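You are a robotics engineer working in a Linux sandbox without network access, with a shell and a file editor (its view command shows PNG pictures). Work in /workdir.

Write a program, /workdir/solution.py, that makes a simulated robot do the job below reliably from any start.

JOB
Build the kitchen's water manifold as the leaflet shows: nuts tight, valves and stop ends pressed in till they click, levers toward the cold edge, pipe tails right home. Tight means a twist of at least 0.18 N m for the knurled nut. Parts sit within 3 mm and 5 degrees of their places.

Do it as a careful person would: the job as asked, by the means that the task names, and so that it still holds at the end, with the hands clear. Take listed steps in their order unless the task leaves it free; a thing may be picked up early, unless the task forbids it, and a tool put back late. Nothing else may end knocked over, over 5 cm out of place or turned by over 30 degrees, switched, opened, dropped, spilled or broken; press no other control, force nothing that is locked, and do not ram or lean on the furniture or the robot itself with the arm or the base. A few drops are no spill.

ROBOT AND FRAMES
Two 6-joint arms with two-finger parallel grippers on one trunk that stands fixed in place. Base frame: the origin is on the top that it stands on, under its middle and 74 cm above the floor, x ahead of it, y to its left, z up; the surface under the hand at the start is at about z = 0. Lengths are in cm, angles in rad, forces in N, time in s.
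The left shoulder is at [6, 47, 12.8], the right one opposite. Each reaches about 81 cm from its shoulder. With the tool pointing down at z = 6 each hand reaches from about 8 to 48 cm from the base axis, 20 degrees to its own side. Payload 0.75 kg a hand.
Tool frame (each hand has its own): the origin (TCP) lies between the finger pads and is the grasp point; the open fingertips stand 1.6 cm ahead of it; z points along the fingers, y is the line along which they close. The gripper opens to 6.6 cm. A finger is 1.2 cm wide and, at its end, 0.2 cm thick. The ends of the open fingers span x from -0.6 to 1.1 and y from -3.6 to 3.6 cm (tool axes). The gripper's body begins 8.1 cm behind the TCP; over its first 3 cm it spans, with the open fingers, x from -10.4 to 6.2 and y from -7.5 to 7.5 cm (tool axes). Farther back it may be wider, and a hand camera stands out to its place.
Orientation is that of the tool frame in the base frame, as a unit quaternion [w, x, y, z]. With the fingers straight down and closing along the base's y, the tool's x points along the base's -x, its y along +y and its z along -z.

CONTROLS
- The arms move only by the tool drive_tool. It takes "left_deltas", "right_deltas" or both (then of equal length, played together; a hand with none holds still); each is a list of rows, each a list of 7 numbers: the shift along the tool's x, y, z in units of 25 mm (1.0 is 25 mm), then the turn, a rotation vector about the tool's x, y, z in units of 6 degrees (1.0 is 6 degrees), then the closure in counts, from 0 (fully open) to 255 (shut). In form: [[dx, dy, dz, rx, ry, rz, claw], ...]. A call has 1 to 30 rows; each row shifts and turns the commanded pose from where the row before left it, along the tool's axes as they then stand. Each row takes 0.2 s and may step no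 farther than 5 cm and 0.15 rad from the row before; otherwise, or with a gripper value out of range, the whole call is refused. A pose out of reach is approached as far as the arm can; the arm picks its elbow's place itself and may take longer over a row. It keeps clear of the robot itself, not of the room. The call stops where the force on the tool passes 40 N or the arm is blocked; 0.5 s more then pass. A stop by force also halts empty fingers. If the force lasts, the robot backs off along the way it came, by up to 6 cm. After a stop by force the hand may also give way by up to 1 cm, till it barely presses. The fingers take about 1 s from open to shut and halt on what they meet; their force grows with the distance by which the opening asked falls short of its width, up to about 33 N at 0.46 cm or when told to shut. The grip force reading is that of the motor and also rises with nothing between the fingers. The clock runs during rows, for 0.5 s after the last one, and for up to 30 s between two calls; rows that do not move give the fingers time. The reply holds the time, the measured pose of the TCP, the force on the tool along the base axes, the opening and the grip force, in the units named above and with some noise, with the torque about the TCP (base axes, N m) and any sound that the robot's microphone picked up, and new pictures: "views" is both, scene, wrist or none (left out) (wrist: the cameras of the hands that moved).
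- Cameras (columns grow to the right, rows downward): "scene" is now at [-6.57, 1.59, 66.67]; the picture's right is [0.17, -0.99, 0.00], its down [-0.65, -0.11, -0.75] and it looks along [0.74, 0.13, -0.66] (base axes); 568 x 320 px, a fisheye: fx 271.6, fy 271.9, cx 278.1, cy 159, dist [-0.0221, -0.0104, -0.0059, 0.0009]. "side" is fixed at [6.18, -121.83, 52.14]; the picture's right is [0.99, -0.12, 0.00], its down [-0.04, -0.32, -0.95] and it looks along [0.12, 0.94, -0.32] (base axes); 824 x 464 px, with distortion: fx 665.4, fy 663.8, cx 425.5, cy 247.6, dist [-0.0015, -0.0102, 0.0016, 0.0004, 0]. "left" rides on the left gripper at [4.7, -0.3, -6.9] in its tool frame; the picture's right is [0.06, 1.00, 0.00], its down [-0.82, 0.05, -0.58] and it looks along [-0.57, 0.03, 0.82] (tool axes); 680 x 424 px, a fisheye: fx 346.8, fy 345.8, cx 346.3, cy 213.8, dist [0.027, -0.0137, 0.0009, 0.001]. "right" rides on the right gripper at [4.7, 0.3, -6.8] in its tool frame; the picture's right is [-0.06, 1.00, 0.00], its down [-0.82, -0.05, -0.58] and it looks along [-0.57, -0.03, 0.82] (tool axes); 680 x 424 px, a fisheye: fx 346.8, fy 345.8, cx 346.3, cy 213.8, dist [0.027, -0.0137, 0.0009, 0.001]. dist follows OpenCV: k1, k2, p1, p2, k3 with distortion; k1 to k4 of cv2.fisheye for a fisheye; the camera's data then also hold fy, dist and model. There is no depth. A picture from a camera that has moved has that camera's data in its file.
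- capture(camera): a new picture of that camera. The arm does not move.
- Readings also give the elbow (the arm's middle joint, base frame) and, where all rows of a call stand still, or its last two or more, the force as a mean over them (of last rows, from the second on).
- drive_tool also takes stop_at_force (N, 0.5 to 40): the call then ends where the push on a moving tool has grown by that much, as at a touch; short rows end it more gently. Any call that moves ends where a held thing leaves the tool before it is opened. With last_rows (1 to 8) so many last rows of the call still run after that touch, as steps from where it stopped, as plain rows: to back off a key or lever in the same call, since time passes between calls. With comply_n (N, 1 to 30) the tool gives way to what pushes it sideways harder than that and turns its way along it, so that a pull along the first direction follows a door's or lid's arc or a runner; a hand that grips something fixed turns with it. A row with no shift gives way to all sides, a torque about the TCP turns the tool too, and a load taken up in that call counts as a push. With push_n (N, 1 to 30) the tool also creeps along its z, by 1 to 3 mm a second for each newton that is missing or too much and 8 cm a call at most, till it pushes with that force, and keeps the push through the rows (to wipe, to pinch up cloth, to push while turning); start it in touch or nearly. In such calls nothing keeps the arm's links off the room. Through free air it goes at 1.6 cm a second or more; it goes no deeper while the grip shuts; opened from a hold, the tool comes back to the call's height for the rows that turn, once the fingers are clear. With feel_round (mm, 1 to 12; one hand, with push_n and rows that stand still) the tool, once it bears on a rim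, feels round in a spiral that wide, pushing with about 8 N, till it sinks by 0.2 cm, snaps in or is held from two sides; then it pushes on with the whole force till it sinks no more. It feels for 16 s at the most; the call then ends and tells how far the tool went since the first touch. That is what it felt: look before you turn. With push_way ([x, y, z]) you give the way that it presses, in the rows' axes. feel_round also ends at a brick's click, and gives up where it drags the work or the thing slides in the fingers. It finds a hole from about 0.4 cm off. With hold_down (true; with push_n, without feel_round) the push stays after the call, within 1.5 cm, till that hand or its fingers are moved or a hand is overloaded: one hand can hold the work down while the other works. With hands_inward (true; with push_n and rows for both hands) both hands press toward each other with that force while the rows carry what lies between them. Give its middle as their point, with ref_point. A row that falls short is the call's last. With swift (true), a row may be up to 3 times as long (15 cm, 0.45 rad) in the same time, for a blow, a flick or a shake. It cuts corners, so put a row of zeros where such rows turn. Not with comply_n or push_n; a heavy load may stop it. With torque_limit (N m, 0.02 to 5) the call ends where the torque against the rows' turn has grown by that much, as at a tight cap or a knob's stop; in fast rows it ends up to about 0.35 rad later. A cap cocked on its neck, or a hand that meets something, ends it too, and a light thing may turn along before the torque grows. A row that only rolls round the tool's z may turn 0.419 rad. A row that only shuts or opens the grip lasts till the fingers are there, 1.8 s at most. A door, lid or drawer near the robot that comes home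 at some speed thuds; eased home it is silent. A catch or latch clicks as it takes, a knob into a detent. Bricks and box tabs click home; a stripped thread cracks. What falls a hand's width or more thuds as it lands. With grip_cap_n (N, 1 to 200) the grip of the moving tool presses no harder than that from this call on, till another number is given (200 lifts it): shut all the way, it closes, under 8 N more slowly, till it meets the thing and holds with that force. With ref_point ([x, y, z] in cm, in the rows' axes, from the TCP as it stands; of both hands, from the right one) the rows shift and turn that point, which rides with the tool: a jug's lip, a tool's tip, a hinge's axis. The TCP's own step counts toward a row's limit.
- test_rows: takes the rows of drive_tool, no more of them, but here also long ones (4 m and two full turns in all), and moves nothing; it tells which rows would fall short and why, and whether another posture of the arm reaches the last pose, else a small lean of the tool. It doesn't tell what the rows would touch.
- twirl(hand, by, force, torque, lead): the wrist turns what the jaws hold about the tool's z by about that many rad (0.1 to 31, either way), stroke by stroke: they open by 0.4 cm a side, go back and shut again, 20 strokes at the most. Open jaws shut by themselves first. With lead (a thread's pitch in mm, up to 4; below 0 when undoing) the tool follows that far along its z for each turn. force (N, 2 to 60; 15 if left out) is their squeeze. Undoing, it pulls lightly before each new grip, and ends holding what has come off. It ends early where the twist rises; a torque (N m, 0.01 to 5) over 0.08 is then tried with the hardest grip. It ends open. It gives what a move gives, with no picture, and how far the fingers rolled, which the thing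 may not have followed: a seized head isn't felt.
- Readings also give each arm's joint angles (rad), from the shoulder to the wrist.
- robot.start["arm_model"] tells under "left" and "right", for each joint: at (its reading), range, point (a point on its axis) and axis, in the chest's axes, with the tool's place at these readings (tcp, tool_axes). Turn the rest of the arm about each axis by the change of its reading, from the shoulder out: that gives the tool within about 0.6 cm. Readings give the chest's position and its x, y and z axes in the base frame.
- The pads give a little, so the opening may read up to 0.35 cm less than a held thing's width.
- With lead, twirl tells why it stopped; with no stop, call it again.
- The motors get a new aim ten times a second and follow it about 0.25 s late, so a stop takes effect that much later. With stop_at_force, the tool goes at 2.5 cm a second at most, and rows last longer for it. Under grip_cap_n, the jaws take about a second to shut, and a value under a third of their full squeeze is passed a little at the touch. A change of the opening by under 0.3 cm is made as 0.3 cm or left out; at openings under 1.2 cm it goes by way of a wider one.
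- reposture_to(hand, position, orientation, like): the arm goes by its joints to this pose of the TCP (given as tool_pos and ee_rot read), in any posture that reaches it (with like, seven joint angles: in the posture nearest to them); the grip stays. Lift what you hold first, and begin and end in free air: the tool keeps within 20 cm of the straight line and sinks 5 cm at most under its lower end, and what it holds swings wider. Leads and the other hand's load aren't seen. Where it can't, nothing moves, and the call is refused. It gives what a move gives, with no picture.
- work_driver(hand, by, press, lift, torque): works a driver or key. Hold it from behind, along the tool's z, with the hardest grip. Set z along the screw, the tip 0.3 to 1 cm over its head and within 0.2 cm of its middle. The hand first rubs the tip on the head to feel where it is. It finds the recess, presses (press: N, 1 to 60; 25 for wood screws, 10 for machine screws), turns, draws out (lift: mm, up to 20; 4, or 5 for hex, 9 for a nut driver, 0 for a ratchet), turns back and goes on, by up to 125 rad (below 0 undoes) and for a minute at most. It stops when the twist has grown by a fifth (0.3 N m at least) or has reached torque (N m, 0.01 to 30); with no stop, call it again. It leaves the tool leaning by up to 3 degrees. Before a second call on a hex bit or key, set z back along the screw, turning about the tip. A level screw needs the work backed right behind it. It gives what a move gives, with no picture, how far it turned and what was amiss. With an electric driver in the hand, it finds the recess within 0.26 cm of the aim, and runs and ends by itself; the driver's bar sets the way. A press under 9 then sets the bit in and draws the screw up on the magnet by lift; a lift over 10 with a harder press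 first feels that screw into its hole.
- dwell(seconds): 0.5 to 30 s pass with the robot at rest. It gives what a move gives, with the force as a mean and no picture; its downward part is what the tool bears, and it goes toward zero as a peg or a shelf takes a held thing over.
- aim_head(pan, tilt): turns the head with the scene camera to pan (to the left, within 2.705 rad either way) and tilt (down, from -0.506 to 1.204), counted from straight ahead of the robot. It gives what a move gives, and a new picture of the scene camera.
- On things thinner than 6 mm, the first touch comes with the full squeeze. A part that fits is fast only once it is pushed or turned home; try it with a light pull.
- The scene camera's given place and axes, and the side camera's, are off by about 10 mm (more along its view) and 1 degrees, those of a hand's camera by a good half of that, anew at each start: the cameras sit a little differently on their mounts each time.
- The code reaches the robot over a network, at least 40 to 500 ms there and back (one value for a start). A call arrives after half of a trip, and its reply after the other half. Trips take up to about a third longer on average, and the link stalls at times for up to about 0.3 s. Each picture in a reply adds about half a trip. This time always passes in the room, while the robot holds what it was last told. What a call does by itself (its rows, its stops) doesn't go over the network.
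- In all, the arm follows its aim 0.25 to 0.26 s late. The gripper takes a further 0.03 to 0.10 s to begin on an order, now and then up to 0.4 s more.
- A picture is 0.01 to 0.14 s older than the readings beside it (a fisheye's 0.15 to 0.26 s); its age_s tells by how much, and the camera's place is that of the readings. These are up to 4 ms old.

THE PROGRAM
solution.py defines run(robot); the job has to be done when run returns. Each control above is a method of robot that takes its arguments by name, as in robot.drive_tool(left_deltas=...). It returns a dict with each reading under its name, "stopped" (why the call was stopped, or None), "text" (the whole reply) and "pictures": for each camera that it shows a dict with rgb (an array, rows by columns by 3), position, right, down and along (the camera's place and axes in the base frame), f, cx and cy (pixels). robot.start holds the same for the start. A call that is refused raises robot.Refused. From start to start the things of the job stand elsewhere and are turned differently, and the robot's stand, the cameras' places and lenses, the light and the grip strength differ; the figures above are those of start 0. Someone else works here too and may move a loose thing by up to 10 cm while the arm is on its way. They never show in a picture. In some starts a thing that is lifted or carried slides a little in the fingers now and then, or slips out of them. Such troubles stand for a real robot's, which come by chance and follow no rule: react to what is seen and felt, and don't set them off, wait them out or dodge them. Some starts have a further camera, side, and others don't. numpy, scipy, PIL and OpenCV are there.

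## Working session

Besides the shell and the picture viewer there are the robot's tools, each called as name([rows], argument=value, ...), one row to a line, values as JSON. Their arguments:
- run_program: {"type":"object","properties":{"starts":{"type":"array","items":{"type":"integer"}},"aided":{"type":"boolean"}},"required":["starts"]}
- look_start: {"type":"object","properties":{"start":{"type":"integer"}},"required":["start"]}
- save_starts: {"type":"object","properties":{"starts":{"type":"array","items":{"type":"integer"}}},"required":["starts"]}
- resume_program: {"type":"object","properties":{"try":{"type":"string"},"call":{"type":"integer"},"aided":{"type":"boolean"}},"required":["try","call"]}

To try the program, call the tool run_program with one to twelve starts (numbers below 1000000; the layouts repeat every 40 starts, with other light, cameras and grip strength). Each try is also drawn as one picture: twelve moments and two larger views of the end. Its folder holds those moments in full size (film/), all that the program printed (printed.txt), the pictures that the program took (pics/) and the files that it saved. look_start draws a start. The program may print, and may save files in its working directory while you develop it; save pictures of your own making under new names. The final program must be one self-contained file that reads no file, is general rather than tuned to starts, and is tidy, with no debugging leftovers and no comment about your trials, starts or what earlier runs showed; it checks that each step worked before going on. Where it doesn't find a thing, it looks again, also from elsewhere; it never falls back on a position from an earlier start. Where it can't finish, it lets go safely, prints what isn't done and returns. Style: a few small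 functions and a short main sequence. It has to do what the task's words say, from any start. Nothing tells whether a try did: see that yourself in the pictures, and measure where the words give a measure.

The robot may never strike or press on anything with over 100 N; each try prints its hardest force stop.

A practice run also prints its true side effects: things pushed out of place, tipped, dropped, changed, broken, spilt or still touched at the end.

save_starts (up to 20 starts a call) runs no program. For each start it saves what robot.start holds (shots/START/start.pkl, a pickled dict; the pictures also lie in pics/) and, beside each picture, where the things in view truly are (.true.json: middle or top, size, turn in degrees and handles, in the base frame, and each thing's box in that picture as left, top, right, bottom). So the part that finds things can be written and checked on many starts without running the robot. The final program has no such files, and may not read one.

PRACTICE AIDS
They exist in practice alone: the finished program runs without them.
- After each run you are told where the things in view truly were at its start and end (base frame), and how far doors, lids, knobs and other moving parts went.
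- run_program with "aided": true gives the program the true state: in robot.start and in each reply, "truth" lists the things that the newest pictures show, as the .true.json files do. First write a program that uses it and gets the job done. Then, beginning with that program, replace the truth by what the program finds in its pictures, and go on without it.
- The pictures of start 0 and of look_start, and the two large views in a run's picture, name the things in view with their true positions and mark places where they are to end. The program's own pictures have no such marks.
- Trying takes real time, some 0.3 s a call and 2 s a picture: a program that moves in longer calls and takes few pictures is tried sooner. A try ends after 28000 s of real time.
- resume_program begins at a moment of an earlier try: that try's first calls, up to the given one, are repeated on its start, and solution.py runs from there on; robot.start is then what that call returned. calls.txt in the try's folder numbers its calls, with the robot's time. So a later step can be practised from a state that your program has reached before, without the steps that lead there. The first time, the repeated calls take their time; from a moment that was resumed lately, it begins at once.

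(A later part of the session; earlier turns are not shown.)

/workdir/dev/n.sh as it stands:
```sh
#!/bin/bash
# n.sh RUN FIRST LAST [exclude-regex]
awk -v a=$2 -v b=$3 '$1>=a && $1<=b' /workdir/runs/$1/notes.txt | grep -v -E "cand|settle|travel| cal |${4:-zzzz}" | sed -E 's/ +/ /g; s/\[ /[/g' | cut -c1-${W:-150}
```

```bash
cd /workdir; W=100 dev/n.sh 024_start6 657 759 "checkp|plan|locate|spot|gripped" | awk '!/lower/ || NR%2==0 || /snap/'; W=100 dev/n.sh 024_start6 955 1230 "checkp|locate|spot|gripped"| awk '!/lower (0|4|8|16|24)\.0/ || /snap/'
```

```text
657 RESULT blue valve -7.2 -4.0 0.84 69 [0.31 0.38 1.31 -0.1 -0.03 0.34]
670 held 0.67 47 [-0.01 0.1 -0.08 -0.02 0.03 0.01]
672 held 0.87 47 [0. 0.08 -0.09 0.02 0.01 -0.02]
677 lower 0.0 [0.2 -0.37 -0.32 0. 0.12 1.17] [10.1 19.3 6.2] 
679 lower 4.0 [-0.6 -0.17 -0.39 -0.01 -0.01 1.07] [-2.5 -3. -0.6] 
681 lower 8.0 [-0.64 -0.43 -0.4 0.07 0.03 0.73] [6.5 11.5 5.5] 
683 lower 8.0 [-0.64 -0.42 -0.38 0.05 0.04 0.42] [5.1 11.6 4.4] 
685 lower 12.0 [-0.64 -0.42 -0.37 0.03 0.03 0.21] [6.8 12.7 6.1] 
687 lower 16.0 [-0.52 -0.38 -0.27 0.06 0.06 0.04] [7. 14. 12.5] 
689 lower 20.0 [-0.68 -0.32 -0.38 0.06 0.06 0.02] [8.2 14.2 18. ] 
691 lower 28.0 [-0.71 -0.2 -0.26 0.05 0.06 0.03] [-1.4 -1.6 16.8] 
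692 lower 32.0 [-0.74 -0.1 -0.26 0.05 0.06 -0.08] [12. 23.8 27.8] heard: snap
696 RESULT stop end 7.2 -4.0 0.82 40 [-0.08 0.21 1.9 -0.04 0.02 -0.1 ]
707 held 0.9 47 [-0.04 -0.02 -0.03 0.05 0.01 -0.04]
709 held 0.81 47 [-0.04 -0.32 0.01 0.01 -0.04 0.03]
716 lower 0.0 [-0.04 0.05 0.15 -0.09 0.07 0.9 ] [1.9 1.4 4.9] 
718 lower 0.0 [-0.04 0.05 0.25 -0.09 0.01 -0.19] [1.4 2.3 4.8] 
720 lower 4.0 [0.18 -0.41 0.41 0.06 0.1 -0.22] [0.4 0.3 22. ] 
740 held 0.9 54 [-0.04 -0.13 0.01 -0.07 -0.04 0.21]
742 held 0.91 53 [-0.01 0.04 0.02 -0.01 -0.02 -0.01]
745 lower 0.0 [0.02 -0.34 -0.21 0.05 -0.06 1.48] [1.3 -1.6 3.9] 
747 lower 0.0 [-0.12 -0.37 -0.15 0.02 -0.11 0.91] [1.5 -0.3 7.5] 
749 lower 4.0 [-0.38 -0.35 -0.15 0.02 -0.11 0.9 ] [2.6 0.5 17.3] 
751 lower 8.0 [-0.11 -0.02 -0.31 -0.02 -0.14 -0.17] [5.4 -2. 17.3] 
753 lower 12.0 [-0.38 -0.44 -0.4 0.02 -0.14 -0.19] [3.6 -0.8 19.4] 
755 lower 16.0 [-0.27 -0.48 -0.29 -0.01 -0.09 -0.28] [4.6 -0.7 22.4] heard: snap
759 RESULT stop end 7.2 4.0 0.84 40 [-0.53 -0.06 -2.31 -0.02 -0.04 -0.23]
955 SURVEY missing {}
955 plan pipe 2.41 right lean 24.99 [30.72 11.45 7.94] False
965 held 0.81 123 [0.05 -0.39 0.26 -0.03 0.02 -0.18]
967 held 0.77 123 [0.2 0.07 0.01 0.04 -0.03 -0.01]
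977 lower 12.0 [0.17 -0.46 0.2 0. -0.05 0.47] [6.2 14.6 13.7] 
978 lower 12.0 [0.32 -0.36 0.14 -0.03 -0.04 0.46] [4.9 13.1 13.4] 
980 lower 20.0 [-0.14 0.25 0.25 -0.36 -0.24 0.43] [-2.4 -6.6 10.5] 
982 lower 28.0 [-0.55 0.86 0.17 -0.62 -0.36 -0.04] [1.1 4.1 18.9] 
983 lower 28.0 [-0.57 0.98 0.28 -0.7 -0.41 -0.15] [5.1 12.1 23.7] 
984 lower 32.0 [-0.88 1.47 0.21 -0.85 -0.51 -0.63] [4.7 10.4 23.7] 
985 lower 32.0 [-0.98 1.7 0.22 -0.93 -0.55 -1.29] [4.4 9.7 24. ] 
986 lower 32.0 [-0.78 1.35 0.22 -0.82 -0.49 -1.61] [6.6 15.3 29.9] 
990 RESULT pipe 2.4 4.0 0.7 64 [0.23 -0.19 -1.22 -0.01 -0.02 0.24]
990 plan pipe 1.58 right lean 16.64 [26.13 10.71 7.93] False
1001 held 0.64 89 [0.03 -0.03 0.05 0.02 0.05 -0.26]
1003 held 0.7 88 [0.07 -0.2 0.1 0.05 0.03 -0.02]
1013 lower 12.0 [-0.31 0.11 -0.52 0.25 0.13 0.67] [-1.8 -6.1 3.2] 
1014 lower 12.0 [-0.3 -0.05 -0.53 0.27 0.13 0.67] [-0.6 -0.8 5.5] 
1016 lower 20.0 [-0.31 0.11 -0.52 0.29 0.12 0.66] [5. 11.9 18. ] 
1018 lower 28.0 [-0.37 -0.3 -0.53 0.48 0.07 0.65] [2.7 6.1 18.8] 
1019 lower 32.0 [-0.58 -0.89 -0.58 0.73 0.02 0.27] [3.9 13. 23.1] 
1020 lower 32.0 [-0.64 -1.14 -0.48 0.81 -0.03 -0.07] [1. 8. 22.1] 
1021 lower 32.0 [-0.63 -1.3 -0.49 0.83 -0.02 -0.38] [3.5 10.2 23.7] 
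1022 lower 32.0 [-0.6 -1.47 -0.34 0.89 -0.06 -0.81] [2.8 12.2 22.7] 
1023 lower 32.0 [-0.59 -1.48 -0.24 0.9 -0.04 -1.39] [3.8 14.8 23.4] 
1024 lower 32.0 [-0.6 -1.32 -0.23 0.86 -0.07 -1.68] [5.1 15.4 28.2] 
1028 RESULT pipe -2.4 4.0 0.36 53 [0.13 -0.04 -15.22 -0.07 -0.2 0.14]
1028 plan pipe 1.06 right lean 17.02 [21.31 10.03 7.92] False
1040 held 0.79 122 [0.24 2.62 0.05 0.02 0.01 -0.35]
1042 held 0.76 122 [-0.04 0.21 0.27 0.04 -0.02 -0.01]
1056 lower 12.0 [0.21 -0.3 0.12 -0.08 0.03 0.56] [3.1 9.6 16. ] 
1057 lower 12.0 [0.21 -0.3 0.12 -0.08 0.03 0.56] [1.8 9.1 15.3] 
1059 lower 20.0 [0.06 -0.09 0.06 -0.18 -0.08 0.47] [3.1 15.5 23.6] 
1061 lower 28.0 [-0.79 0.57 0.06 -0.42 -0.36 -0.2 ] [-0.3 -0.7 18.6] 
1062 lower 28.0 [-0.98 0.88 0.17 -0.57 -0.46 -1.12] [2. 8.2 23.3] 
1063 lower 28.0 [-0.96 0.77 0.17 -0.49 -0.37 -1.52] [1.1 6.2 32.6] 
1067 RESULT pipe -7.2 4.0 0.8 61 [0.12 -0.23 -0.2 0.08 0.2 0.39]
1067 plan pipe 0.63 right lean 9.07 [32.08 3.54 7.81] False
1077 held 0.8 110 [-0.27 -1.02 0.19 0.08 -0.02 -0.34]
1079 held 0.69 112 [0.08 0.26 -0.01 0.03 0.04 -0.03]
1090 lower 12.0 [0.43 -0.63 -0.09 -0.1 0.03 0.8 ] [9.1 14.6 16. ] 
1091 lower 12.0 [0.43 -0.63 -0.09 -0.11 0.04 0.79] [7.9 14.3 15.1] 
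1093 lower 20.0 [0.21 -0.5 -0.1 -0.15 0. 0.79] [4.2 7.8 17.8] 
1095 lower 28.0 [0.12 -0.15 -0.1 -0.36 -0.07 0.74] [-3.9 -6.4 15. ] 
1096 lower 32.0 [0.01 -0.03 -0.1 -0.42 -0.12 0.49] [3.2 5.5 21.8] 
1097 lower 32.0 [0.01 0.09 -0.09 -0.44 -0.13 0.27] [4.7 8. 23.8] 
1098 lower 32.0 [-0.08 0.21 -0.19 -0.48 -0.16 0.05] [5. 7.6 24.1] 
1099 lower 32.0 [-0.09 0.21 -0.19 -0.47 -0.16 -0.21] [5. 7.6 24.2] 
1100 lower 32.0 [-0.09 0.21 -0.18 -0.48 -0.15 -0.45] [5.3 6.8 24.3] 
1101 lower 32.0 [-0.09 0.21 -0.18 -0.47 -0.16 -0.63] [4.3 7.9 23.4] 
1102 lower 32.0 [-0.08 0.32 -0.18 -0.48 -0.17 -0.87] [6. 9.2 23.8] 
1103 lower 32.0 [-0.08 0.32 -0.18 -0.48 -0.16 -1.14] [5.2 7.6 24.1] 
1104 lower 32.0 [-0.08 0.32 -0.18 -0.5 -0.17 -1.43] [6. 10.2 26.6] 
1105 lower 32.0 [0.02 0.09 -0.18 -0.47 -0.16 -1.45] [7.4 13.5 30.6] 
1109 RESULT pipe 2.4 -4.0 0.68 58 [0.19 -0.37 -0.15 0.06 0.11 0.43]
1109 plan pipe 0.27 right lean 0.45 [27.19 2.91 7.85] False
1120 held 0.64 105 [-0.12 -1.04 0.04 0.09 0.03 -0.32]
1122 held 0.61 91 [0.34 -23.32 0.38 -0.42 0.05 -0.55]
1122 MISHAP the pipe has slid in the fingers
1126 plan pipe 1.03 right lean 24.82 [27.1 2.93 7.77] False
1128 held 0.62 93 [-0.05 -0.08 -0.04 0. -0. 0.04]
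1130 held 0.74 98 [0.02 -0.7 -0.04 0.64 0.01 0.35]
1130 MISHAP the pipe has slid in the fingers
1134 plan pipe 1.13 right lean 25.35 [27.21 2.85 7.75] False
1136 held 0.89 99 [0.03 -0.04 0.06 -0.03 0.01 0.08]
1138 held 0.72 101 [-0.1 0.03 -0.27 0.07 -0.02 -0.06]
1147 lower 12.0 [-0.89 -0.17 -0.37 -0.02 -0.05 3.06] [-0.3 9.9 16.4] 
1150 held 0.81 101 [-0.07 -0.16 -0.15 0.01 -0.01 0.05]
1158 lower 12.0 [-0.76 0.38 -0.24 0.05 -0.06 3. ] [-1.4 1.6 23.1] 
1161 held 0.76 102 [-0.07 0.01 -0.18 0.01 -0.02 -0.04]
1169 lower 12.0 [-0.67 0.29 -0.47 -0.09 -0.07 3.04] [-3.4 1.1 20.7] 
1172 held 0.84 101 [-0.05 -0.08 -0.11 0.02 -0.01 0.06]
1192 RESULT pipe -2.4 -4.0 0.64 54 [-0.01 0.05 4.09 0.56 -0.16 0.51]
1192 plan pipe 3.61 right lean 44.07 [32. 0. 22.] True
1195 MISHAP the pipe is not where it was
```

```bash
cd /workdir; ls; wc -l src/*.py
```

```text
dev
out
pics
runs
shots
solution.py
src
src_c4
src_old
start0
   73 src/a_geom.py
  119 src/b_shapes.py
   83 src/c_parts.py
  190 src/d_sight.py
  173 src/e_arm.py
   88 src/f_calib.py
   77 src/g_kinds.py
  173 src/h_bench.py
  100 src/i_plan.py
  220 src/j_moves.py
  150 src/k_job.py
    2 src/z_main.py
 1448 total
```

```bash
cd /workdir; cat src/a_geom.py src/b_shapes.py src/c_parts.py
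```

```text
"""Builds the water manifold of the leaflet. Lengths in cm, poses as 4 x 4 matrices in the base frame."""
from collections import namedtuple
from contextlib import suppress
from functools import cache, cached_property

import cv2
import numpy as np
from numpy.linalg import inv, norm
from scipy.spatial import ConvexHull
from scipy.spatial.transform import Rotation

DEG = np.pi / 180
UP = np.array([0.0, 0.0, 1.0])


class Mishap(Exception):
    """A step did not go as planned."""


# ---------------------------------------------------------------- poses

def turn(x=0.0, y=0.0, z=0.0):
    out = np.eye(4)
    out[:3, :3] = cv2.Rodrigues(np.array([x, y, z], float))[0]
    return out


def shift(x=0.0, y=0.0, z=0.0):
    out = np.eye(4)
    out[:3, 3] = x, y, z
    return out


def step(six):
    """The pose given by a rotation vector and a shift."""
    return shift(*six[3:]) @ turn(*six[:3])


def gap(a, b):
    """The step that leads from pose a to pose b, in a's axes."""
    d = inv(a) @ b
    return np.r_[Rotation.from_matrix(d[:3, :3]).as_rotvec(), d[:3, 3]]


def apply(pose, points):
    return np.asarray(points, float) @ pose[:3, :3].T + pose[:3, 3]


def unit(v):
    return v / (norm(v, axis=-1, keepdims=True) + 1e-12)


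def heading(v):
    return np.arctan2(v[1], v[0])


def turns(every, span=360):
    return np.arange(0, span, every) * DEG


def improve(misses, x, spread, slack):
    """One robust least-squares step for x, which is expected within spread of 0; also the data's certainty."""
    now = misses(x)
    slopes = np.array([misses(x + 1e-4 * nudge) - now for nudge in np.eye(len(x))]).T / 1e-4
    weights = 1 / (4 * (slack ** 2 + now ** 2))
    certainty = slopes.T @ (slopes * weights[:, None])
    return x - np.linalg.solve(certainty + np.diag(spread ** -2.0), slopes.T @ (now * weights) + x / spread ** 2), certainty


def hand_pose(point, azimuth, lean=0.0):
    """A tool at the point with its fingers down, leaning so that they point toward the azimuth."""
    return shift(*point) @ turn(z=azimuth) @ turn(y=np.pi - lean)

# ---------------------------------------------------------------- shapes

COLOURS = {"red": (200, 45, 45), "blue": (45, 85, 170), "copper": (165, 75, 35), "brass": (190, 140, 30),
           "white": (200, 200, 200), "black": (45, 45, 45), "hole": (5, 5, 5), "wood": (200, 165, 115)}


class Solid:
    """A convex piece of a thing. Its outline is sought in the pictures unless it is not sharp."""

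    def __init__(self, corners, colour=None, sharp=True):
        self.corners, self.colour, self.sharp = np.array(corners, float), colour, sharp and colour is not None
        self.faces = np.unique(ConvexHull(self.corners).equations.round(5), axis=0)
        self.middle = self.corners.mean(0)
        self.radius = norm(self.corners - self.middle, axis=1).max()

    def distance(self, points):
        return (points @ self.faces[:, :3].T + self.faces[:, 3]).max(-1)

    def entry(self, eye, rays):
        """How far each ray runs before it meets the solid."""
        near = np.flatnonzero(norm(np.cross(rays, self.middle - eye), axis=1) < self.radius)
        slope = rays[near] @ self.faces[:, :3].T + 1e-12
        run = -(self.faces[:, :3] @ eye + self.faces[:, 3]) / slope
        enter, leave = np.where(slope < 0, run, 0).max(1), np.where(slope > 0, run, np.inf).min(1)
        out = np.full(len(rays), np.inf)
        out[near] = np.where(enter < leave, enter, np.inf)
        return out

    def outline(self, eye, spacing):
        """Points on the outline as seen from the eye, and the outward normals there."""
        look = unit(self.middle - eye)
        offsets = self.corners - eye
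        if (offsets @ look).min() < 0.1:
            return np.zeros((0, 3)), np.zeros((0, 3))
        flat = offsets @ np.linalg.svd(look[None])[2][1:].T / (offsets @ look)[:, None]
        ring = cv2.convexHull(flat.astype(np.float32), returnPoints=False).ravel()
        first, second = self.corners[ring], self.corners[np.roll(ring, -1)]
        across = np.cross(unit(first - eye), unit(second - eye))
        run = np.r_[0, np.cumsum(norm(across, axis=1))]
        side, share = np.divmod(np.interp(np.arange(spacing / 2, run[-1], spacing), run, np.arange(len(run))), 1)
        side = side.astype(int)
        normals = unit(across * -np.sign(across @ look)[:, None])
        return first[side] + share[:, None] * (second - first)[side], normals[side]


def block(xs, ys, zs, colour=None, sharp=True):
    return Solid([(x, y, z) for x in xs for y in ys for z in zs], colour, sharp)


def rod(radius, zs, colour=None, sharp=True, at=np.eye(4), sides=24):
    angles = np.arange(sides) * 2 * np.pi / sides
    return Solid(apply(at, [(radius * np.cos(a), radius * np.sin(a), z) for a in angles for z in zs]), colour, sharp)


class Thing:
    def __init__(self, name, solids, pose):
        self.name, self.solids, self.pose = name, solids, pose
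        corners = np.vstack([solid.corners for solid in solids])
        self.low, self.high = corners.min(0), corners.max(0)

    def at(self, pose):
        return Thing(self.name, self.solids, pose)

    def distance(self, points, colour=None):
        local = apply(inv(self.pose), points)
        return np.min([s.distance(local) for s in self.solids if colour in (None, s.colour)], axis=0)


def skin(solids, spacing):
    """Points all over the solids, about this far apart."""
    points = [solid.corners for solid in solids]
    for corners in points[:]:
        pairs = corners[ConvexHull(corners).simplices[:, [[0, 1], [1, 2], [2, 0]]].reshape(-1, 2)]
        points += [np.linspace(a, b, 2 + int(norm(b - a) / spacing)) for a, b in pairs]
    points = np.vstack(points)
    return points[np.unique(np.round(points / spacing), axis=0, return_index=True)[1]]


def joined(things):
    """The things as one, in the frame of the first."""
    first = things[0]
    return Thing(first.name, [Solid(apply(inv(first.pose) @ thing.pose, solid.corners), solid.colour, solid.sharp)
                              for thing in things for solid in thing.solids], first.pose)


class Relief:
    """The height of whatever stands on the bench, cell by cell."""
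    CELL, CORNER, SIZE = 0.15, np.float32([-20, -75]), (640, 1000)

    def __init__(self, things):
        self.tops = {0: np.zeros(self.SIZE[::-1], np.float32)}
        pieces = [apply(thing.pose, solid.corners) for thing in things for solid in thing.solids]
        for corners in sorted(pieces, key=lambda corners: corners[:, 2].max()):
            cv2.fillConvexPoly(self.tops[0], cv2.convexHull(self.cells(corners)), corners[:, 2].max())

    def cells(self, points):
        return np.clip((points[..., :2] - self.CORNER) / self.CELL, 0, np.float32(self.SIZE) - 1).astype(np.int32)

    def headroom(self, points, margin=0):
        """How high each point is above the highest thing within the margin."""
        if margin not in self.tops:
            size = 2 * round(margin / self.CELL) + 1
            self.tops[margin] = cv2.dilate(self.tops[0], cv2.getStructuringElement(cv2.MORPH_ELLIPSE, (size, size)))
        cells = self.cells(points)
        return points[..., 2] - self.tops[margin][cells[..., 1], cells[..., 0]]

    def crowding(self, tools, points):
        """A price for each tool pose, which grows as the tool's points come near to things."""
        prices, points = np.zeros(len(tools)), np.float32(points)
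        for chunk in np.array_split(np.arange(len(tools)), 1 + len(tools) // 500):
            placed = points @ np.float32(tools[chunk, :3, :3].swapaxes(1, 2)) + np.float32(tools[chunk, None, :3, 3])
            placed[..., 2] += 0.15 + 0.15 * np.minimum(points[:, 2], 0)
            for margin, price in (0.9, 0.15), (0.6, 0.4), (0.3, 1.2), (0.15, 3), (0, np.inf):
                near = self.headroom(placed, margin).min(1) < 0
                chunk, placed = chunk[near], placed[near]
                prices[chunk] = price
        return prices


# ---------------------------------------------------------------- the parts, each in its own frame

def fingers(opening):
    solids = []
    for side in (1, -1):
        tip = [(0.93, -0.03, 1.6), (-0.1, -0.03, 1.6), (0.93, 0.15, 1.5), (-0.1, 0.15, 1.5)]
        waist = [(1.44, 1.6, -1.4), (-1.25, 0.31, -1.4), (1.3, 0.0, -1.4), (-1.0, 1.6, -1.4)]
        root = [(2.5, 4.2, -6.2), (-3.1, 0.85, -6.2), (2.0, 0.6, -6.2), (-2.5, 4.2, -6.2)]
        for corners, sharp in ((tip + waist, True), (waist + root, False)):
            solids.append(Solid([(x, side * (opening / 2 + y), z) for x, y, z in corners], "black", sharp))
    return solids


HAND_BODY = [block((-3.5, 3.5), (-7.5, 7.5), (-11, -8.1)), block((3, 6.2), (-2, 2), (-11, -5.5)),
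             block((-10.4, -3.5), (-3, 3), (-14, -10.3)), rod(4.5, (-24, -11), sides=8)]


@cache
def hand_points(opening):
    return np.vstack([skin(fingers(opening)[::2], 0.6), skin(fingers(opening)[1::2], 1.2), skin(HAND_BODY, 2.5)])


PORTS, ROW, STUD, FLOOR = (-7.2, -2.4, 2.4, 7.2), 4.0, 10.8, 1.4


def plate():
    solids = [block((-13.5, 13.5), (-8.5, 8.5), (0, 0.8), "white", False)]
    for side, colour in ((1, "red"), (-1, "blue")):
        solids += [block((-8.5, 8.5), side * np.array(ys), (0.8, 0.82), colour) for ys in ((2.6, 5.4), (6.7, 8.1))]
        solids.append(rod(0.3, (0.8, 5.4), "white", False, shift(x=side * STUD), 8))
        for xs in (9.6, 12.1), (-12.1, -9.6):
            solids += [block(xs, side * (ROW + np.array(ys)), (0.8, top), "black", False)
                       for ys, top in (((-2, -1.35), 2.8), ((-1.35, 1.35), FLOOR), ((1.35, 2), 2.8))]
        solids += [block(xs, side * (ROW + np.array([-2, 2])), (0.8, top), "black", False)
                   for xs, top in (((-12.5, -12.1), 1.7), ((12.1, 12.5), 2.8))]
    return solids


def manifold(colour):
    section = [(a * y, 1.3 + b * z) for a in (1, -1) for b in (1, -1) for y, z in ((1.3, 0.87), (0.87, 1.3))]
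    along = shift(z=1.3) @ turn(y=np.pi / 2) @ turn(z=np.pi / 6)
    solids = [Solid([(x, y, z) for x in (-12, 12) for y, z in section], "brass"),
              rod(0.75, (-13.2, -12), "brass", False, along, 8), rod(1.3, (-15.25, -13.2), colour, True, along, 6)]
    for x in PORTS:
        solids += [rod(1.19, (3.85, 4.3), colour, True, shift(x)), rod(1.05, (2.6, 3.85), "brass", False, shift(x), 12)]
    return solids


def clamp():
    solids = [block((-5.8, 5.8), (-1, 1), (1.38, 1.4), "white"), block((-5.8, 5.8), (-1, 1), (0.92, 1.38)),
              block((-5.4, 5.4), (-1, 1), (0.9, 0.92), "white"), rod(0.35, (1.4, 1.41), "hole"), rod(0.35, (0.89, 0.9), "hole")]
    for xs in (-5.8, -5.4), (5.4, 5.8):
        solids += [block(xs, (-1, 1), (0.02, 0.92)), block(xs, (-1, 1), (0, 0.02), "white")]
    return solids


def nut():
    return [rod(1.22, (0.5, 1.6), "black"), rod(0.7, (0, 0.5), "black"), rod(0.31, (1.6, 1.61), "hole"),
            rod(0.31, (-0.01, 0), "hole")]


def valve(colour):
    return [rod(0.75, (0, 1.5), "white"), rod(1.27, (1.5, 5.4), colour), rod(1.32, (5.4, 5.85), "white"),
            rod(1.27, (5.85, 6), colour), block((-0.35, 0.35), (-2.35, -1.8), (2.15, 4.75), "white"),
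            block((-0.35, 0.35), (-1.8, -1.2), (2.5, 3.3), "white", False)]


def stop_end():
    return [rod(1.19, (1.5, 3), "black"), rod(0.75, (0, 1.5), "black")]


def pipe():
    return [rod(0.74, (0, 7), "copper"), rod(0.6, (7, 7.01), "hole"), rod(0.6, (-0.01, 0), "hole")]


HOLES, RACK_TOP = [(6.4 * i, 5.4 * k) for i in range(-1, 2) for k in range(-2, 3)], 2.5


def rack():
    return ([block((-9.6, 9.6), (-13.5, 13.5), (0, RACK_TOP))]
            + [rod(0.85, (RACK_TOP, RACK_TOP + 0.02), "hole", True, shift(*hole), 16) for hole in HOLES])
```

```bash
cd /workdir; cat src/d_sight.py src/e_arm.py
```

```text
# ---------------------------------------------------------------- sight

def picture_pose(picture):
    u, _, v = np.linalg.svd(np.array([picture["right"], picture["down"], picture["along"]]).T)
    return shift(*picture["position"]) @ turn(*Rotation.from_matrix(u @ v).as_rotvec())


def contrast(inner, outer):
    """Weights of red, green and blue that tell one colour from another beside it, whatever the shade."""
    a, b = unit(np.array(COLOURS[inner], float)), unit(np.array(COLOURS[outer or "wood"], float))
    if inner == outer:
        return np.zeros(3)
    if inner in ("black", "hole"):
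        return -b / 2
    if outer in ("black", "hole"):
        return a / 2
    return unit(a - (a @ b) * b)


class View:
    """A hand camera's picture, with the readings that belong to it."""

    def __init__(self, arm):
        self.arm, self.joints, self.reading, self.opening = arm, arm.joints, arm.reading, arm.opening
        self.picture = arm.reply["pictures"][arm.side]
        self.rgb = self.picture["rgb"].astype(np.float32)
        self.told, self.likenesses = picture_pose(self.picture), {}
        self.place()

    def place(self):
        correction = self.arm.correction(self.joints)
        self.pose, self.tool = correction @ self.told @ self.arm.mount, correction @ self.reading
        self.fingers = Thing("fingers", fingers(self.opening), self.tool)
        self.clear = self.shows(np.indices(self.rgb.shape[:2])[::-1].transpose(1, 2, 0)).astype(np.float32)
        for solid in self.fingers.solids:
            rim = self.pixels(apply(self.tool, solid.outline(apply(inv(self.tool), self.pose[:3, 3]), 0.02)[0]))
            if len(rim):
                cv2.fillPoly(self.clear, [rim.astype(np.int32)], 0)

    def pixels(self, points):
        p, local = self.picture, (points - self.pose[:3, 3]) @ self.pose[:3, :3]
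        radius = norm(local[..., :2], axis=-1, keepdims=True) + 1e-9
        angle = np.arctan2(radius, local[..., 2:])
        bent = angle * np.polyval([*p["dist"][::-1], 1], np.minimum(angle, 1.4) ** 2)
        return local[..., :2] * bent / radius * (p["f"], p["fy"]) + (p["cx"], p["cy"])

    def shows(self, pixels):
        size = np.array(self.rgb.shape[1::-1])
        return ((pixels > 4) & (pixels < size - 5)).all(-1) & (norm(pixels - size / 2, axis=-1) < 0.53 * size[0])

    def sample(self, pixels, image=None):
        return cv2.remap(self.rgb if image is None else image, pixels.astype(np.float32), None, cv2.INTER_LINEAR,
                         borderMode=cv2.BORDER_REPLICATE)

    def cast(self, points, things):
        """For the rays toward these points: the solids that they meet first, and how far away."""
        solids, runs = [None], [np.full(len(points), 1e3)]
        for thing in things:
            eye = apply(inv(thing.pose), self.pose[:3, 3])
            rays = unit(points - self.pose[:3, 3]) @ thing.pose[:3, :3]
            solids += thing.solids
            runs += [solid.entry(eye, rays) for solid in thing.solids]
        return np.array(solids)[np.argmin(runs, 0)], np.min(runs, 0)


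class Edges:
    """The visible outline of a thing in one view, and where the picture has it."""

    def __init__(self, view, thing, others):
        self.view = view
        eye, focal = apply(inv(thing.pose), view.pose[:3, 3]), view.picture["f"]
        sharp = [solid for solid in thing.solids if solid.sharp]
        outlines = [solid.outline(eye, 4 / focal) for solid in sharp]
        owners = np.repeat(sharp, [len(points) for points, _ in outlines])
        points, normals = (np.vstack(column) for column in zip(*outlines))
        depth = norm(points - eye, axis=1)
        aside = normals * depth[:, None] / focal
        scene = [thing, *others] + [view.fingers] * (thing.name != "fingers")
        inner, _ = view.cast(apply(thing.pose, points - 1.5 * aside), scene)
        outer, run = view.cast(apply(thing.pose, points + 2 * aside), scene)
        weights = np.array([contrast(a.colour, b and b.colour) for a, b in zip(owners, outer)]).reshape(-1, 3)
        keep = (inner == owners) & (run > depth - 0.6) & weights.any(1)
        keep &= view.shows(view.pixels(apply(thing.pose, points)))
        self.points, self.aside, self.weights, self.owners = points[keep], aside[keep], weights[keep], owners[keep]
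        self.scale = focal / np.median(depth) if len(depth) else 1

    def seek(self, pose, reach):
        """Looks for the strongest edge within reach (cm) of each point."""
        self.targets = self.view.pixels(apply(pose, self.points))
        self.normals = unit(self.view.pixels(apply(pose, self.points + self.aside)) - self.targets)
        self.width = max(2.0, reach * self.scale)
        self.found = np.zeros(len(self.points), bool)
        if not len(self.points):
            return
        steps = np.arange(-self.width - 2, self.width + 2.01, 0.5)
        lines = self.targets[:, None] + steps[:, None] * self.normals[:, None]
        along = self.normals[:, None, ::-1] * (1, -1)
        profile = np.einsum("nlc,nc->nl", sum(self.view.sample(lines + k * along) for k in (-1, 0, 1)), self.weights)
        slope = cv2.GaussianBlur(np.gradient(profile, axis=1) / -1.5, (9, 1), 1.4)[:, 3:-3]
        peaks = (slope[:, 1:-1] >= slope[:, :-2]) & (slope[:, 1:-1] >= slope[:, 2:])
        best = np.argmax(slope[:, 1:-1] * peaks * (1 - 0.4 * abs(steps[4:-4]) / self.width), 1)
        before, peak, after = (slope[np.arange(len(best)), best + k] for k in range(3))
        offset = steps[4 + best] + np.clip(0.25 * (before - after) / (before - 2 * peak + after - 1e-9), -0.5, 0.5)
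        self.targets = self.targets + offset[:, None] * self.normals
        self.found = (peak > 2) & (peak >= before) & (peak >= after)

    def misses(self, pose):
        return ((self.view.pixels(apply(pose, self.points)) - self.targets) * self.normals).sum(1)[self.found]


def fit(thing, views, others, give, reach=0.7, frame=None):
    """A copy of the thing, moved till its outline lies on the pictures' edges; give tells how freely it may turn
    about and shift along the frame's axes, or its own. Its support is the share of the outline that was found."""
    def misses(six):
        return np.concatenate([edge.misses(frame @ step(six) @ local) for edge in edges])

    frame = thing.pose if frame is None else frame
    fitted, local, six = thing.at(thing.pose), inv(frame) @ thing.pose, np.zeros(6)
    for share in (1, 0.7, 0.4, 0.2, 0.1, 0.1):
        edges = [Edges(view, fitted, others) for view in views]
        for edge in edges:
            edge.seek(fitted.pose, share * reach)
        slack = np.concatenate([np.full(edge.found.sum(), max(0.6, edge.width / 4)) for edge in edges])
        for _ in range(4):
            six, fitted.certainty = improve(misses, six, np.array(give), slack)
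        fitted.pose = frame @ step(six) @ local
    fitted.seen = sum(len(edge.points) for edge in edges)
    fitted.support = (abs(misses(six)) < 2 * slack).sum() / (fitted.seen + 5)
    return fitted


def best_fit(thing, view, others, give, frame, motions, enough):
    """Like fit, but where the support is not enough, the thing is also sought after each of the frame's motions."""
    def attempt(motion):
        return fit(thing.at(frame @ motion @ inv(frame) @ thing.pose), [view], others, give, frame=frame)

    near = attempt(np.eye(4))
    far = max(map(attempt, motions), key=lambda seen: seen.support) if near.support < enough else near
    return far if far.support > near.support + 0.08 and far.seen > near.seen / 2 else near


def likeness(view, colour):
    """A picture that is 1 where the view has this colour, and 0 where it has not."""
    if colour not in view.likenesses:
        red, green, blue = np.log(cv2.GaussianBlur(view.rgb, (0, 0), 0.7) + 15).transpose(2, 0, 1)
        warm, cool = red - green, blue - green
        around = cv2.medianBlur(np.uint8(np.clip(128 + 200 * (cool - warm), 0, 255)), 61) / 200 - 0.64
        bright = cv2.medianBlur(np.uint8(40 * red), 61) / 40
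        tests = {"red": [warm - 0.5, 2 * (cool + 0.35)], "blue": [cool - warm - 0.6],
                 "copper": [warm - 0.42, -0.25 - cool], "brass": [-0.7 - cool, 0.6 - warm],
                 "white": [1.5 * (cool - warm - around - 0.1), 0.35 - abs(cool - warm), green - bright + 0.5],
                 "black": [bright - 0.45 - red, 0.4 - abs(cool - warm)],
                 "hole": [np.maximum(bright - 0.35 - green, warm - 0.42)]}[colour]
        view.likenesses[colour] = np.clip(0.5 + np.min(tests, 0) / 0.25, 0, 1).astype(np.float32)
    return view.likenesses[colour]


def filling(views, colour, points):
    """How well each point of a grid has the colour in the views that show it, steep views counting most."""
    total, seen = 0, 0.01
    for view in views:
        pixels = view.pixels(points)
        weight = view.sample(pixels, view.clear) * unit(points - view.pose[:3, 3])[..., 2] ** 6
        total, seen = total + weight * view.sample(pixels, likeness(view, colour)), seen + weight
    return (total / seen).astype(np.float32)


def search(thing, marks, views, area, yaws, count):
    """Likely poses of a thing that may be shifted within the area and turned by any of the yaws.
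    Each mark is a colour and a height at which the thing is cut and compared with the views."""
    cell = 0.25
    half = int((max(norm(apply(thing.pose, s.corners)[:, :2], axis=1).max() for s in thing.solids) + 1) / cell)
    own = np.stack(np.meshgrid(*[np.arange(-half, half + 1) * cell] * 2), -1)
    floor = np.stack(np.meshgrid(*(np.arange(low - half * cell, high + half * cell, cell) for low, high in area)), -1)
    scores = 0
    for colour, height in marks:
        inside = (thing.distance(np.insert(own, 2, height, -1), colour) < 0).astype(np.float32)
        rim = cv2.dilate(inside, cv2.getStructuringElement(cv2.MORPH_ELLIPSE, (9, 9))) - inside
        pattern, filled = inside / inside.sum() - rim / rim.sum(), filling(views, colour, np.insert(floor, 2, height, -1))
        turned = (cv2.warpAffine(pattern, cv2.getRotationMatrix2D((half, half), -yaw / DEG, 1), pattern.shape) for yaw in yaws)
        scores = scores + np.array([cv2.matchTemplate(filled, one, cv2.TM_CCORR) for one in turned]) / len(marks)
    best, found = scores.max(0), []
    while len(found) < count and best.max() > 0.15:
        row, column = np.unravel_index(best.argmax(), best.shape)
        yaw = yaws[scores[:, row, column].argmax()]
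        found.append((best.max(), shift(*floor[row + half, column + half]) @ turn(z=yaw) @ thing.pose))
        cv2.circle(best, (int(column), int(row)), 7, 0, -1)
    return found


# ---------------------------------------------------------------- arms

UPPER, FORE, HAND, CRANK = np.hypot(5.95, 30), 30.0, 19.975, np.arctan2(5.95, 30)
JOINT_LOW = np.array([-2.9, -1.2, 0.45, -2.2, 0.3, -2.98])
JOINT_HIGH = np.array([2.9, 1.18, 2.8, 2.2, 2.14, 2.98])
DRAG = np.array([0.17, 0.96, 0.47, 0.14, 0.19, 0.26]) * DEG
HOOK = np.array([0.9, 1.0, 1.2, 1.1, 1.1, 1.1]) * DEG
STIFFNESS = np.array([100, 290, 370, 50, 60, 12]) * 100.0
ROW_UNITS = np.array([6 * DEG] * 3 + [2.5] * 3)
FULL_OPENING, CAMERA = 6.6, np.array([4.7, 0, -6.8])


class Arm:
    """One arm. Its readings are corrected by joint offsets and a camera mount that calibrate() finds,
    and its commands lead each joint by the friction that it drags and the load that bends it."""

    def __init__(self, robot, side):
        self.robot, self.side, self.sign = robot, side, 1 if side == "left" else -1
        self.shoulder, self.home = np.array([6.0, 47.0 * self.sign, 12.8]), hand_pose((34, 52 * self.sign, 27), 0)
        self.offsets, self.mount = np.zeros(6), np.eye(4)
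        self.claw, self.held, self.hold, self.width, self.heard = 0, None, None, 0.0, ""
        self.take(robot.start)
        self.restart()

    def take(self, reply):
        w, x, y, z = reply[self.side + "_ee_rot"]
        self.reading = shift(*reply[self.side + "_tool_pos"]) @ turn(*Rotation.from_quat([x, y, z, w]).as_rotvec())
        self.joints = np.delete(reply[self.side + "_joint angles"], 2)
        self.opening, self.reply = reply[self.side + "_opening"], reply
        self.twist = -self.reading[:3, 2] @ reply[self.side + "_wrist_torque"]
        self.heard += " ".join(line for line in reply["text"].splitlines() if line.startswith("heard"))
        if self.held:
            self.held.pose = self.pose @ inv(self.hold)

    def restart(self):
        self.command, self.aim, self.known = self.reading, self.joints, False
        self.lead, self.trim, self.press = np.zeros(6), np.zeros(6), 0.0

    def align(self):
        """Tells the robot the command afresh, as it drifts over many rows and is lost at a stop."""
        if not self.known:
            self.command, self.known = self.reading, True
        x, y, z, w = Rotation.from_matrix(self.command[:3, :3]).as_quat()
        with suppress(self.robot.Refused):
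            self.take(self.robot.reposture_to(hand=self.side, position=self.command[:3, 3].tolist(),
                                              orientation=[w, x, y, z], like=np.insert(self.joints, 2, 0).tolist()))

    def forward(self, q):
        s = -self.sign
        return (shift(*self.shoulder) @ turn(z=s * q[0]) @ turn(y=q[1]) @ shift(5.95, 0, 30) @ turn(y=q[2])
                @ shift(z=FORE) @ turn(z=s * q[3]) @ turn(y=q[4]) @ turn(z=s * q[5]) @ shift(z=HAND))

    def pose_at(self, q):
        return self.forward(q + self.offsets)

    def joints_for(self, poses):
        x, y, z = np.moveaxis(poses[..., :3, 3] - HAND * poses[..., :3, 2] - self.shoulder, -1, 0)
        swing, s = np.arctan2(y, x), -self.sign
        bend = np.arccos(np.clip((x * x + y * y + z * z - UPPER ** 2 - FORE ** 2) / (2 * UPPER * FORE), -1, 1))
        rise = np.arctan2(np.hypot(x, y), z) - np.arctan2(FORE * np.sin(bend), UPPER + FORE * np.cos(bend))
        east, north, up = np.moveaxis(poses[..., :3, :3], (-2, -1), (0, 1))
        out, across = east * np.cos(swing) + north * np.sin(swing), north * np.cos(swing) - east * np.sin(swing)
        cos, sin = np.cos(rise + bend), np.sin(rise + bend)
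        under, along = out * cos - up * sin, out * sin + up * cos
        return np.stack([s * swing, rise - CRANK, bend + CRANK, s * np.arctan2(across[2], under[2]),
                         np.arccos(np.clip(along[2], -1, 1)), s * np.arctan2(along[1], -along[0])], -1) - self.offsets

    def room(self, poses):
        """How far (rad) the joints stay inside their working range at these poses; below 0 is out of reach."""
        q = self.joints_for(poses)
        return np.minimum(q - JOINT_LOW, JOINT_HIGH - q).min(-1)

    def within_reach(self, pose):
        """The pose, drawn toward the shoulder if the arm is too short for it."""
        inward = unit((self.shoulder - pose[:3, 3]) * (1, 1, 0))
        while self.joints_for(pose)[2] < JOINT_LOW[2] and inward @ (self.shoulder - pose[:3, 3]) > 20:
            pose = shift(*inward / 4) @ pose
        return pose

    def sag(self, q):
        """How far the arm's weight, less the force with which it is to press down, bends each joint."""
        def energy(q):
            tool = self.pose_at(q)
            return 480 * np.cos(q[1] + CRANK) + (10.6 - self.press) * tool[2, 3] - 8.1 * HAND * tool[2, 2]
        return (energy(q) - np.array([energy(q + nudge) for nudge in 1e-4 * np.eye(6)])) / 1e-4 / STIFFNESS

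    def correction(self, q):
        return self.pose_at(q) @ inv(self.forward(q))

    @property
    def pose(self):
        return self.correction(self.joints) @ self.reading

    def at_home(self):
        return norm(self.pose[:3, 3] - self.home[:3, 3]) < 5

    def path(self, goals, pace=3.0):
        """Joint angles, a row each, along straight lines through the goals where the joints allow it."""
        rows = [self.aim]
        for goal in goals:
            a, b, start = rows[-1], self.joints_for(goal), self.pose_at(rows[-1])
            count = int(np.ceil(max(norm(goal[:3, 3] - start[:3, 3]) / pace, abs(b - a).sum() / 0.25,
                                    norm(gap(start, goal)[:3]) / 0.1, abs(b - a)[5] / 0.1, 1)))
            shares = np.linspace(0, 1, count + 1)[1:, None]
            swung = a + shares * (b - a)
            straight = np.array([self.pose_at(q) for q in swung])
            straight[:, :3, 3] = start[:3, 3] + shares * (goal[:3, 3] - start[:3, 3])
            rows += list(self.joints_for(straight) if self.room(straight).min() > -0.05 else swung)
        return rows[1:]

    def drive(self, rows, views="none", **options):
        """Plays the rows; returns why the arm stopped short, or None."""
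        self.take(self.robot.drive_tool(**{self.side + "_deltas": [[*map(float, row), self.claw] for row in rows]},
                                        views=views, **options))
        if self.reply["stopped"]:
            note("  STOP", self.reply["stopped"], self.pose[:3, 3])
            self.restart()
        if self.held and self.opening < self.width - 0.6:
            name, self.held = self.held.name, None
            raise Mishap(f"the {name} slipped out of the fingers")
        return self.reply["stopped"]

    def follow(self, path, rest=0, views="none", **options):
        """Goes along the joint angles. Returns whether the torque limit, if one is given, ended the move."""
        if not self.known:
            self.align()
        rows = []
        for q in [*path, *[path[-1]] * rest]:
            self.lead, self.aim = np.clip(self.lead + (q - self.aim) / (0.15 * DEG), -1, 1), q
            first, six = self.command, gap(self.command, self.forward(q + DRAG * self.lead + self.trim - self.sag(q)))
            count = int(np.ceil(max(norm(six[:3]) / 0.145, norm(six[3:]) / 4.8, 1)))
            for share in np.linspace(0, 1, count + 1)[1:]:
                rows.append(np.roll(gap(self.command, first @ step(share * six)) / ROW_UNITS, 3))
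                self.command = first @ step(share * six)
        for first in range(0, len(rows), 30):
            if stop := self.drive(rows[first:first + 30], views if first + 30 >= len(rows) else "none", **options):
                if "torque grew" not in stop:
                    raise Mishap(f"the {self.side} arm {stop}")
                return True
        return False

    def move(self, *goals, pace=3.0, **options):
        self.follow(self.path([self.within_reach(goal) for goal in goals], pace), **options)

    def settle(self, goal, way, tolerance, point=(0, 0, 0)):
        """Brings a point of the tool exactly to its place, with each joint ready to go on along the way."""
        q = self.joints_for(goal)
        away = q - self.joints_for(shift(*way) @ goal)
        self.follow(self.path([goal], 1.2))
        for _ in range(4):
            miss = apply(self.pose, point) - apply(goal, point)
            note("  settle", miss, (q - self.joints) / DEG, self.trim / DEG)
            if norm(np.cross(miss, way)) < tolerance and norm(miss) < 0.3:
                break
            hook = HOOK * np.where(abs(away) > 0.2 * DEG, np.sign(away), np.where(self.lead > 0, -1, 1))
            self.trim = self.trim + (q - self.joints) * (self.lead * hook < -0.5 * HOOK)
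            self.follow(self.path([self.pose_at(q + hook)], 1.5) + [q + share * hook for share in np.linspace(1, 0, 8)])

    def roll(self, angle):
        """Turns the hand a little about its own axis."""
        self.command = self.command @ turn(z=angle)
        self.drive([(0, 0, 0, 0, 0, angle / ROW_UNITS[0])])

    def ease(self):
        """Takes all push off the hand where it stands."""
        self.aim, self.lead, self.press = self.joints, np.zeros(6), 0.0
        self.follow([self.aim])

    def grip(self, opening, force=200):
        self.claw = int(round(255 * np.clip(1 - opening / FULL_OPENING, 0, 1)))
        self.drive(np.zeros((2, 6)), grip_cap_n=force)
```

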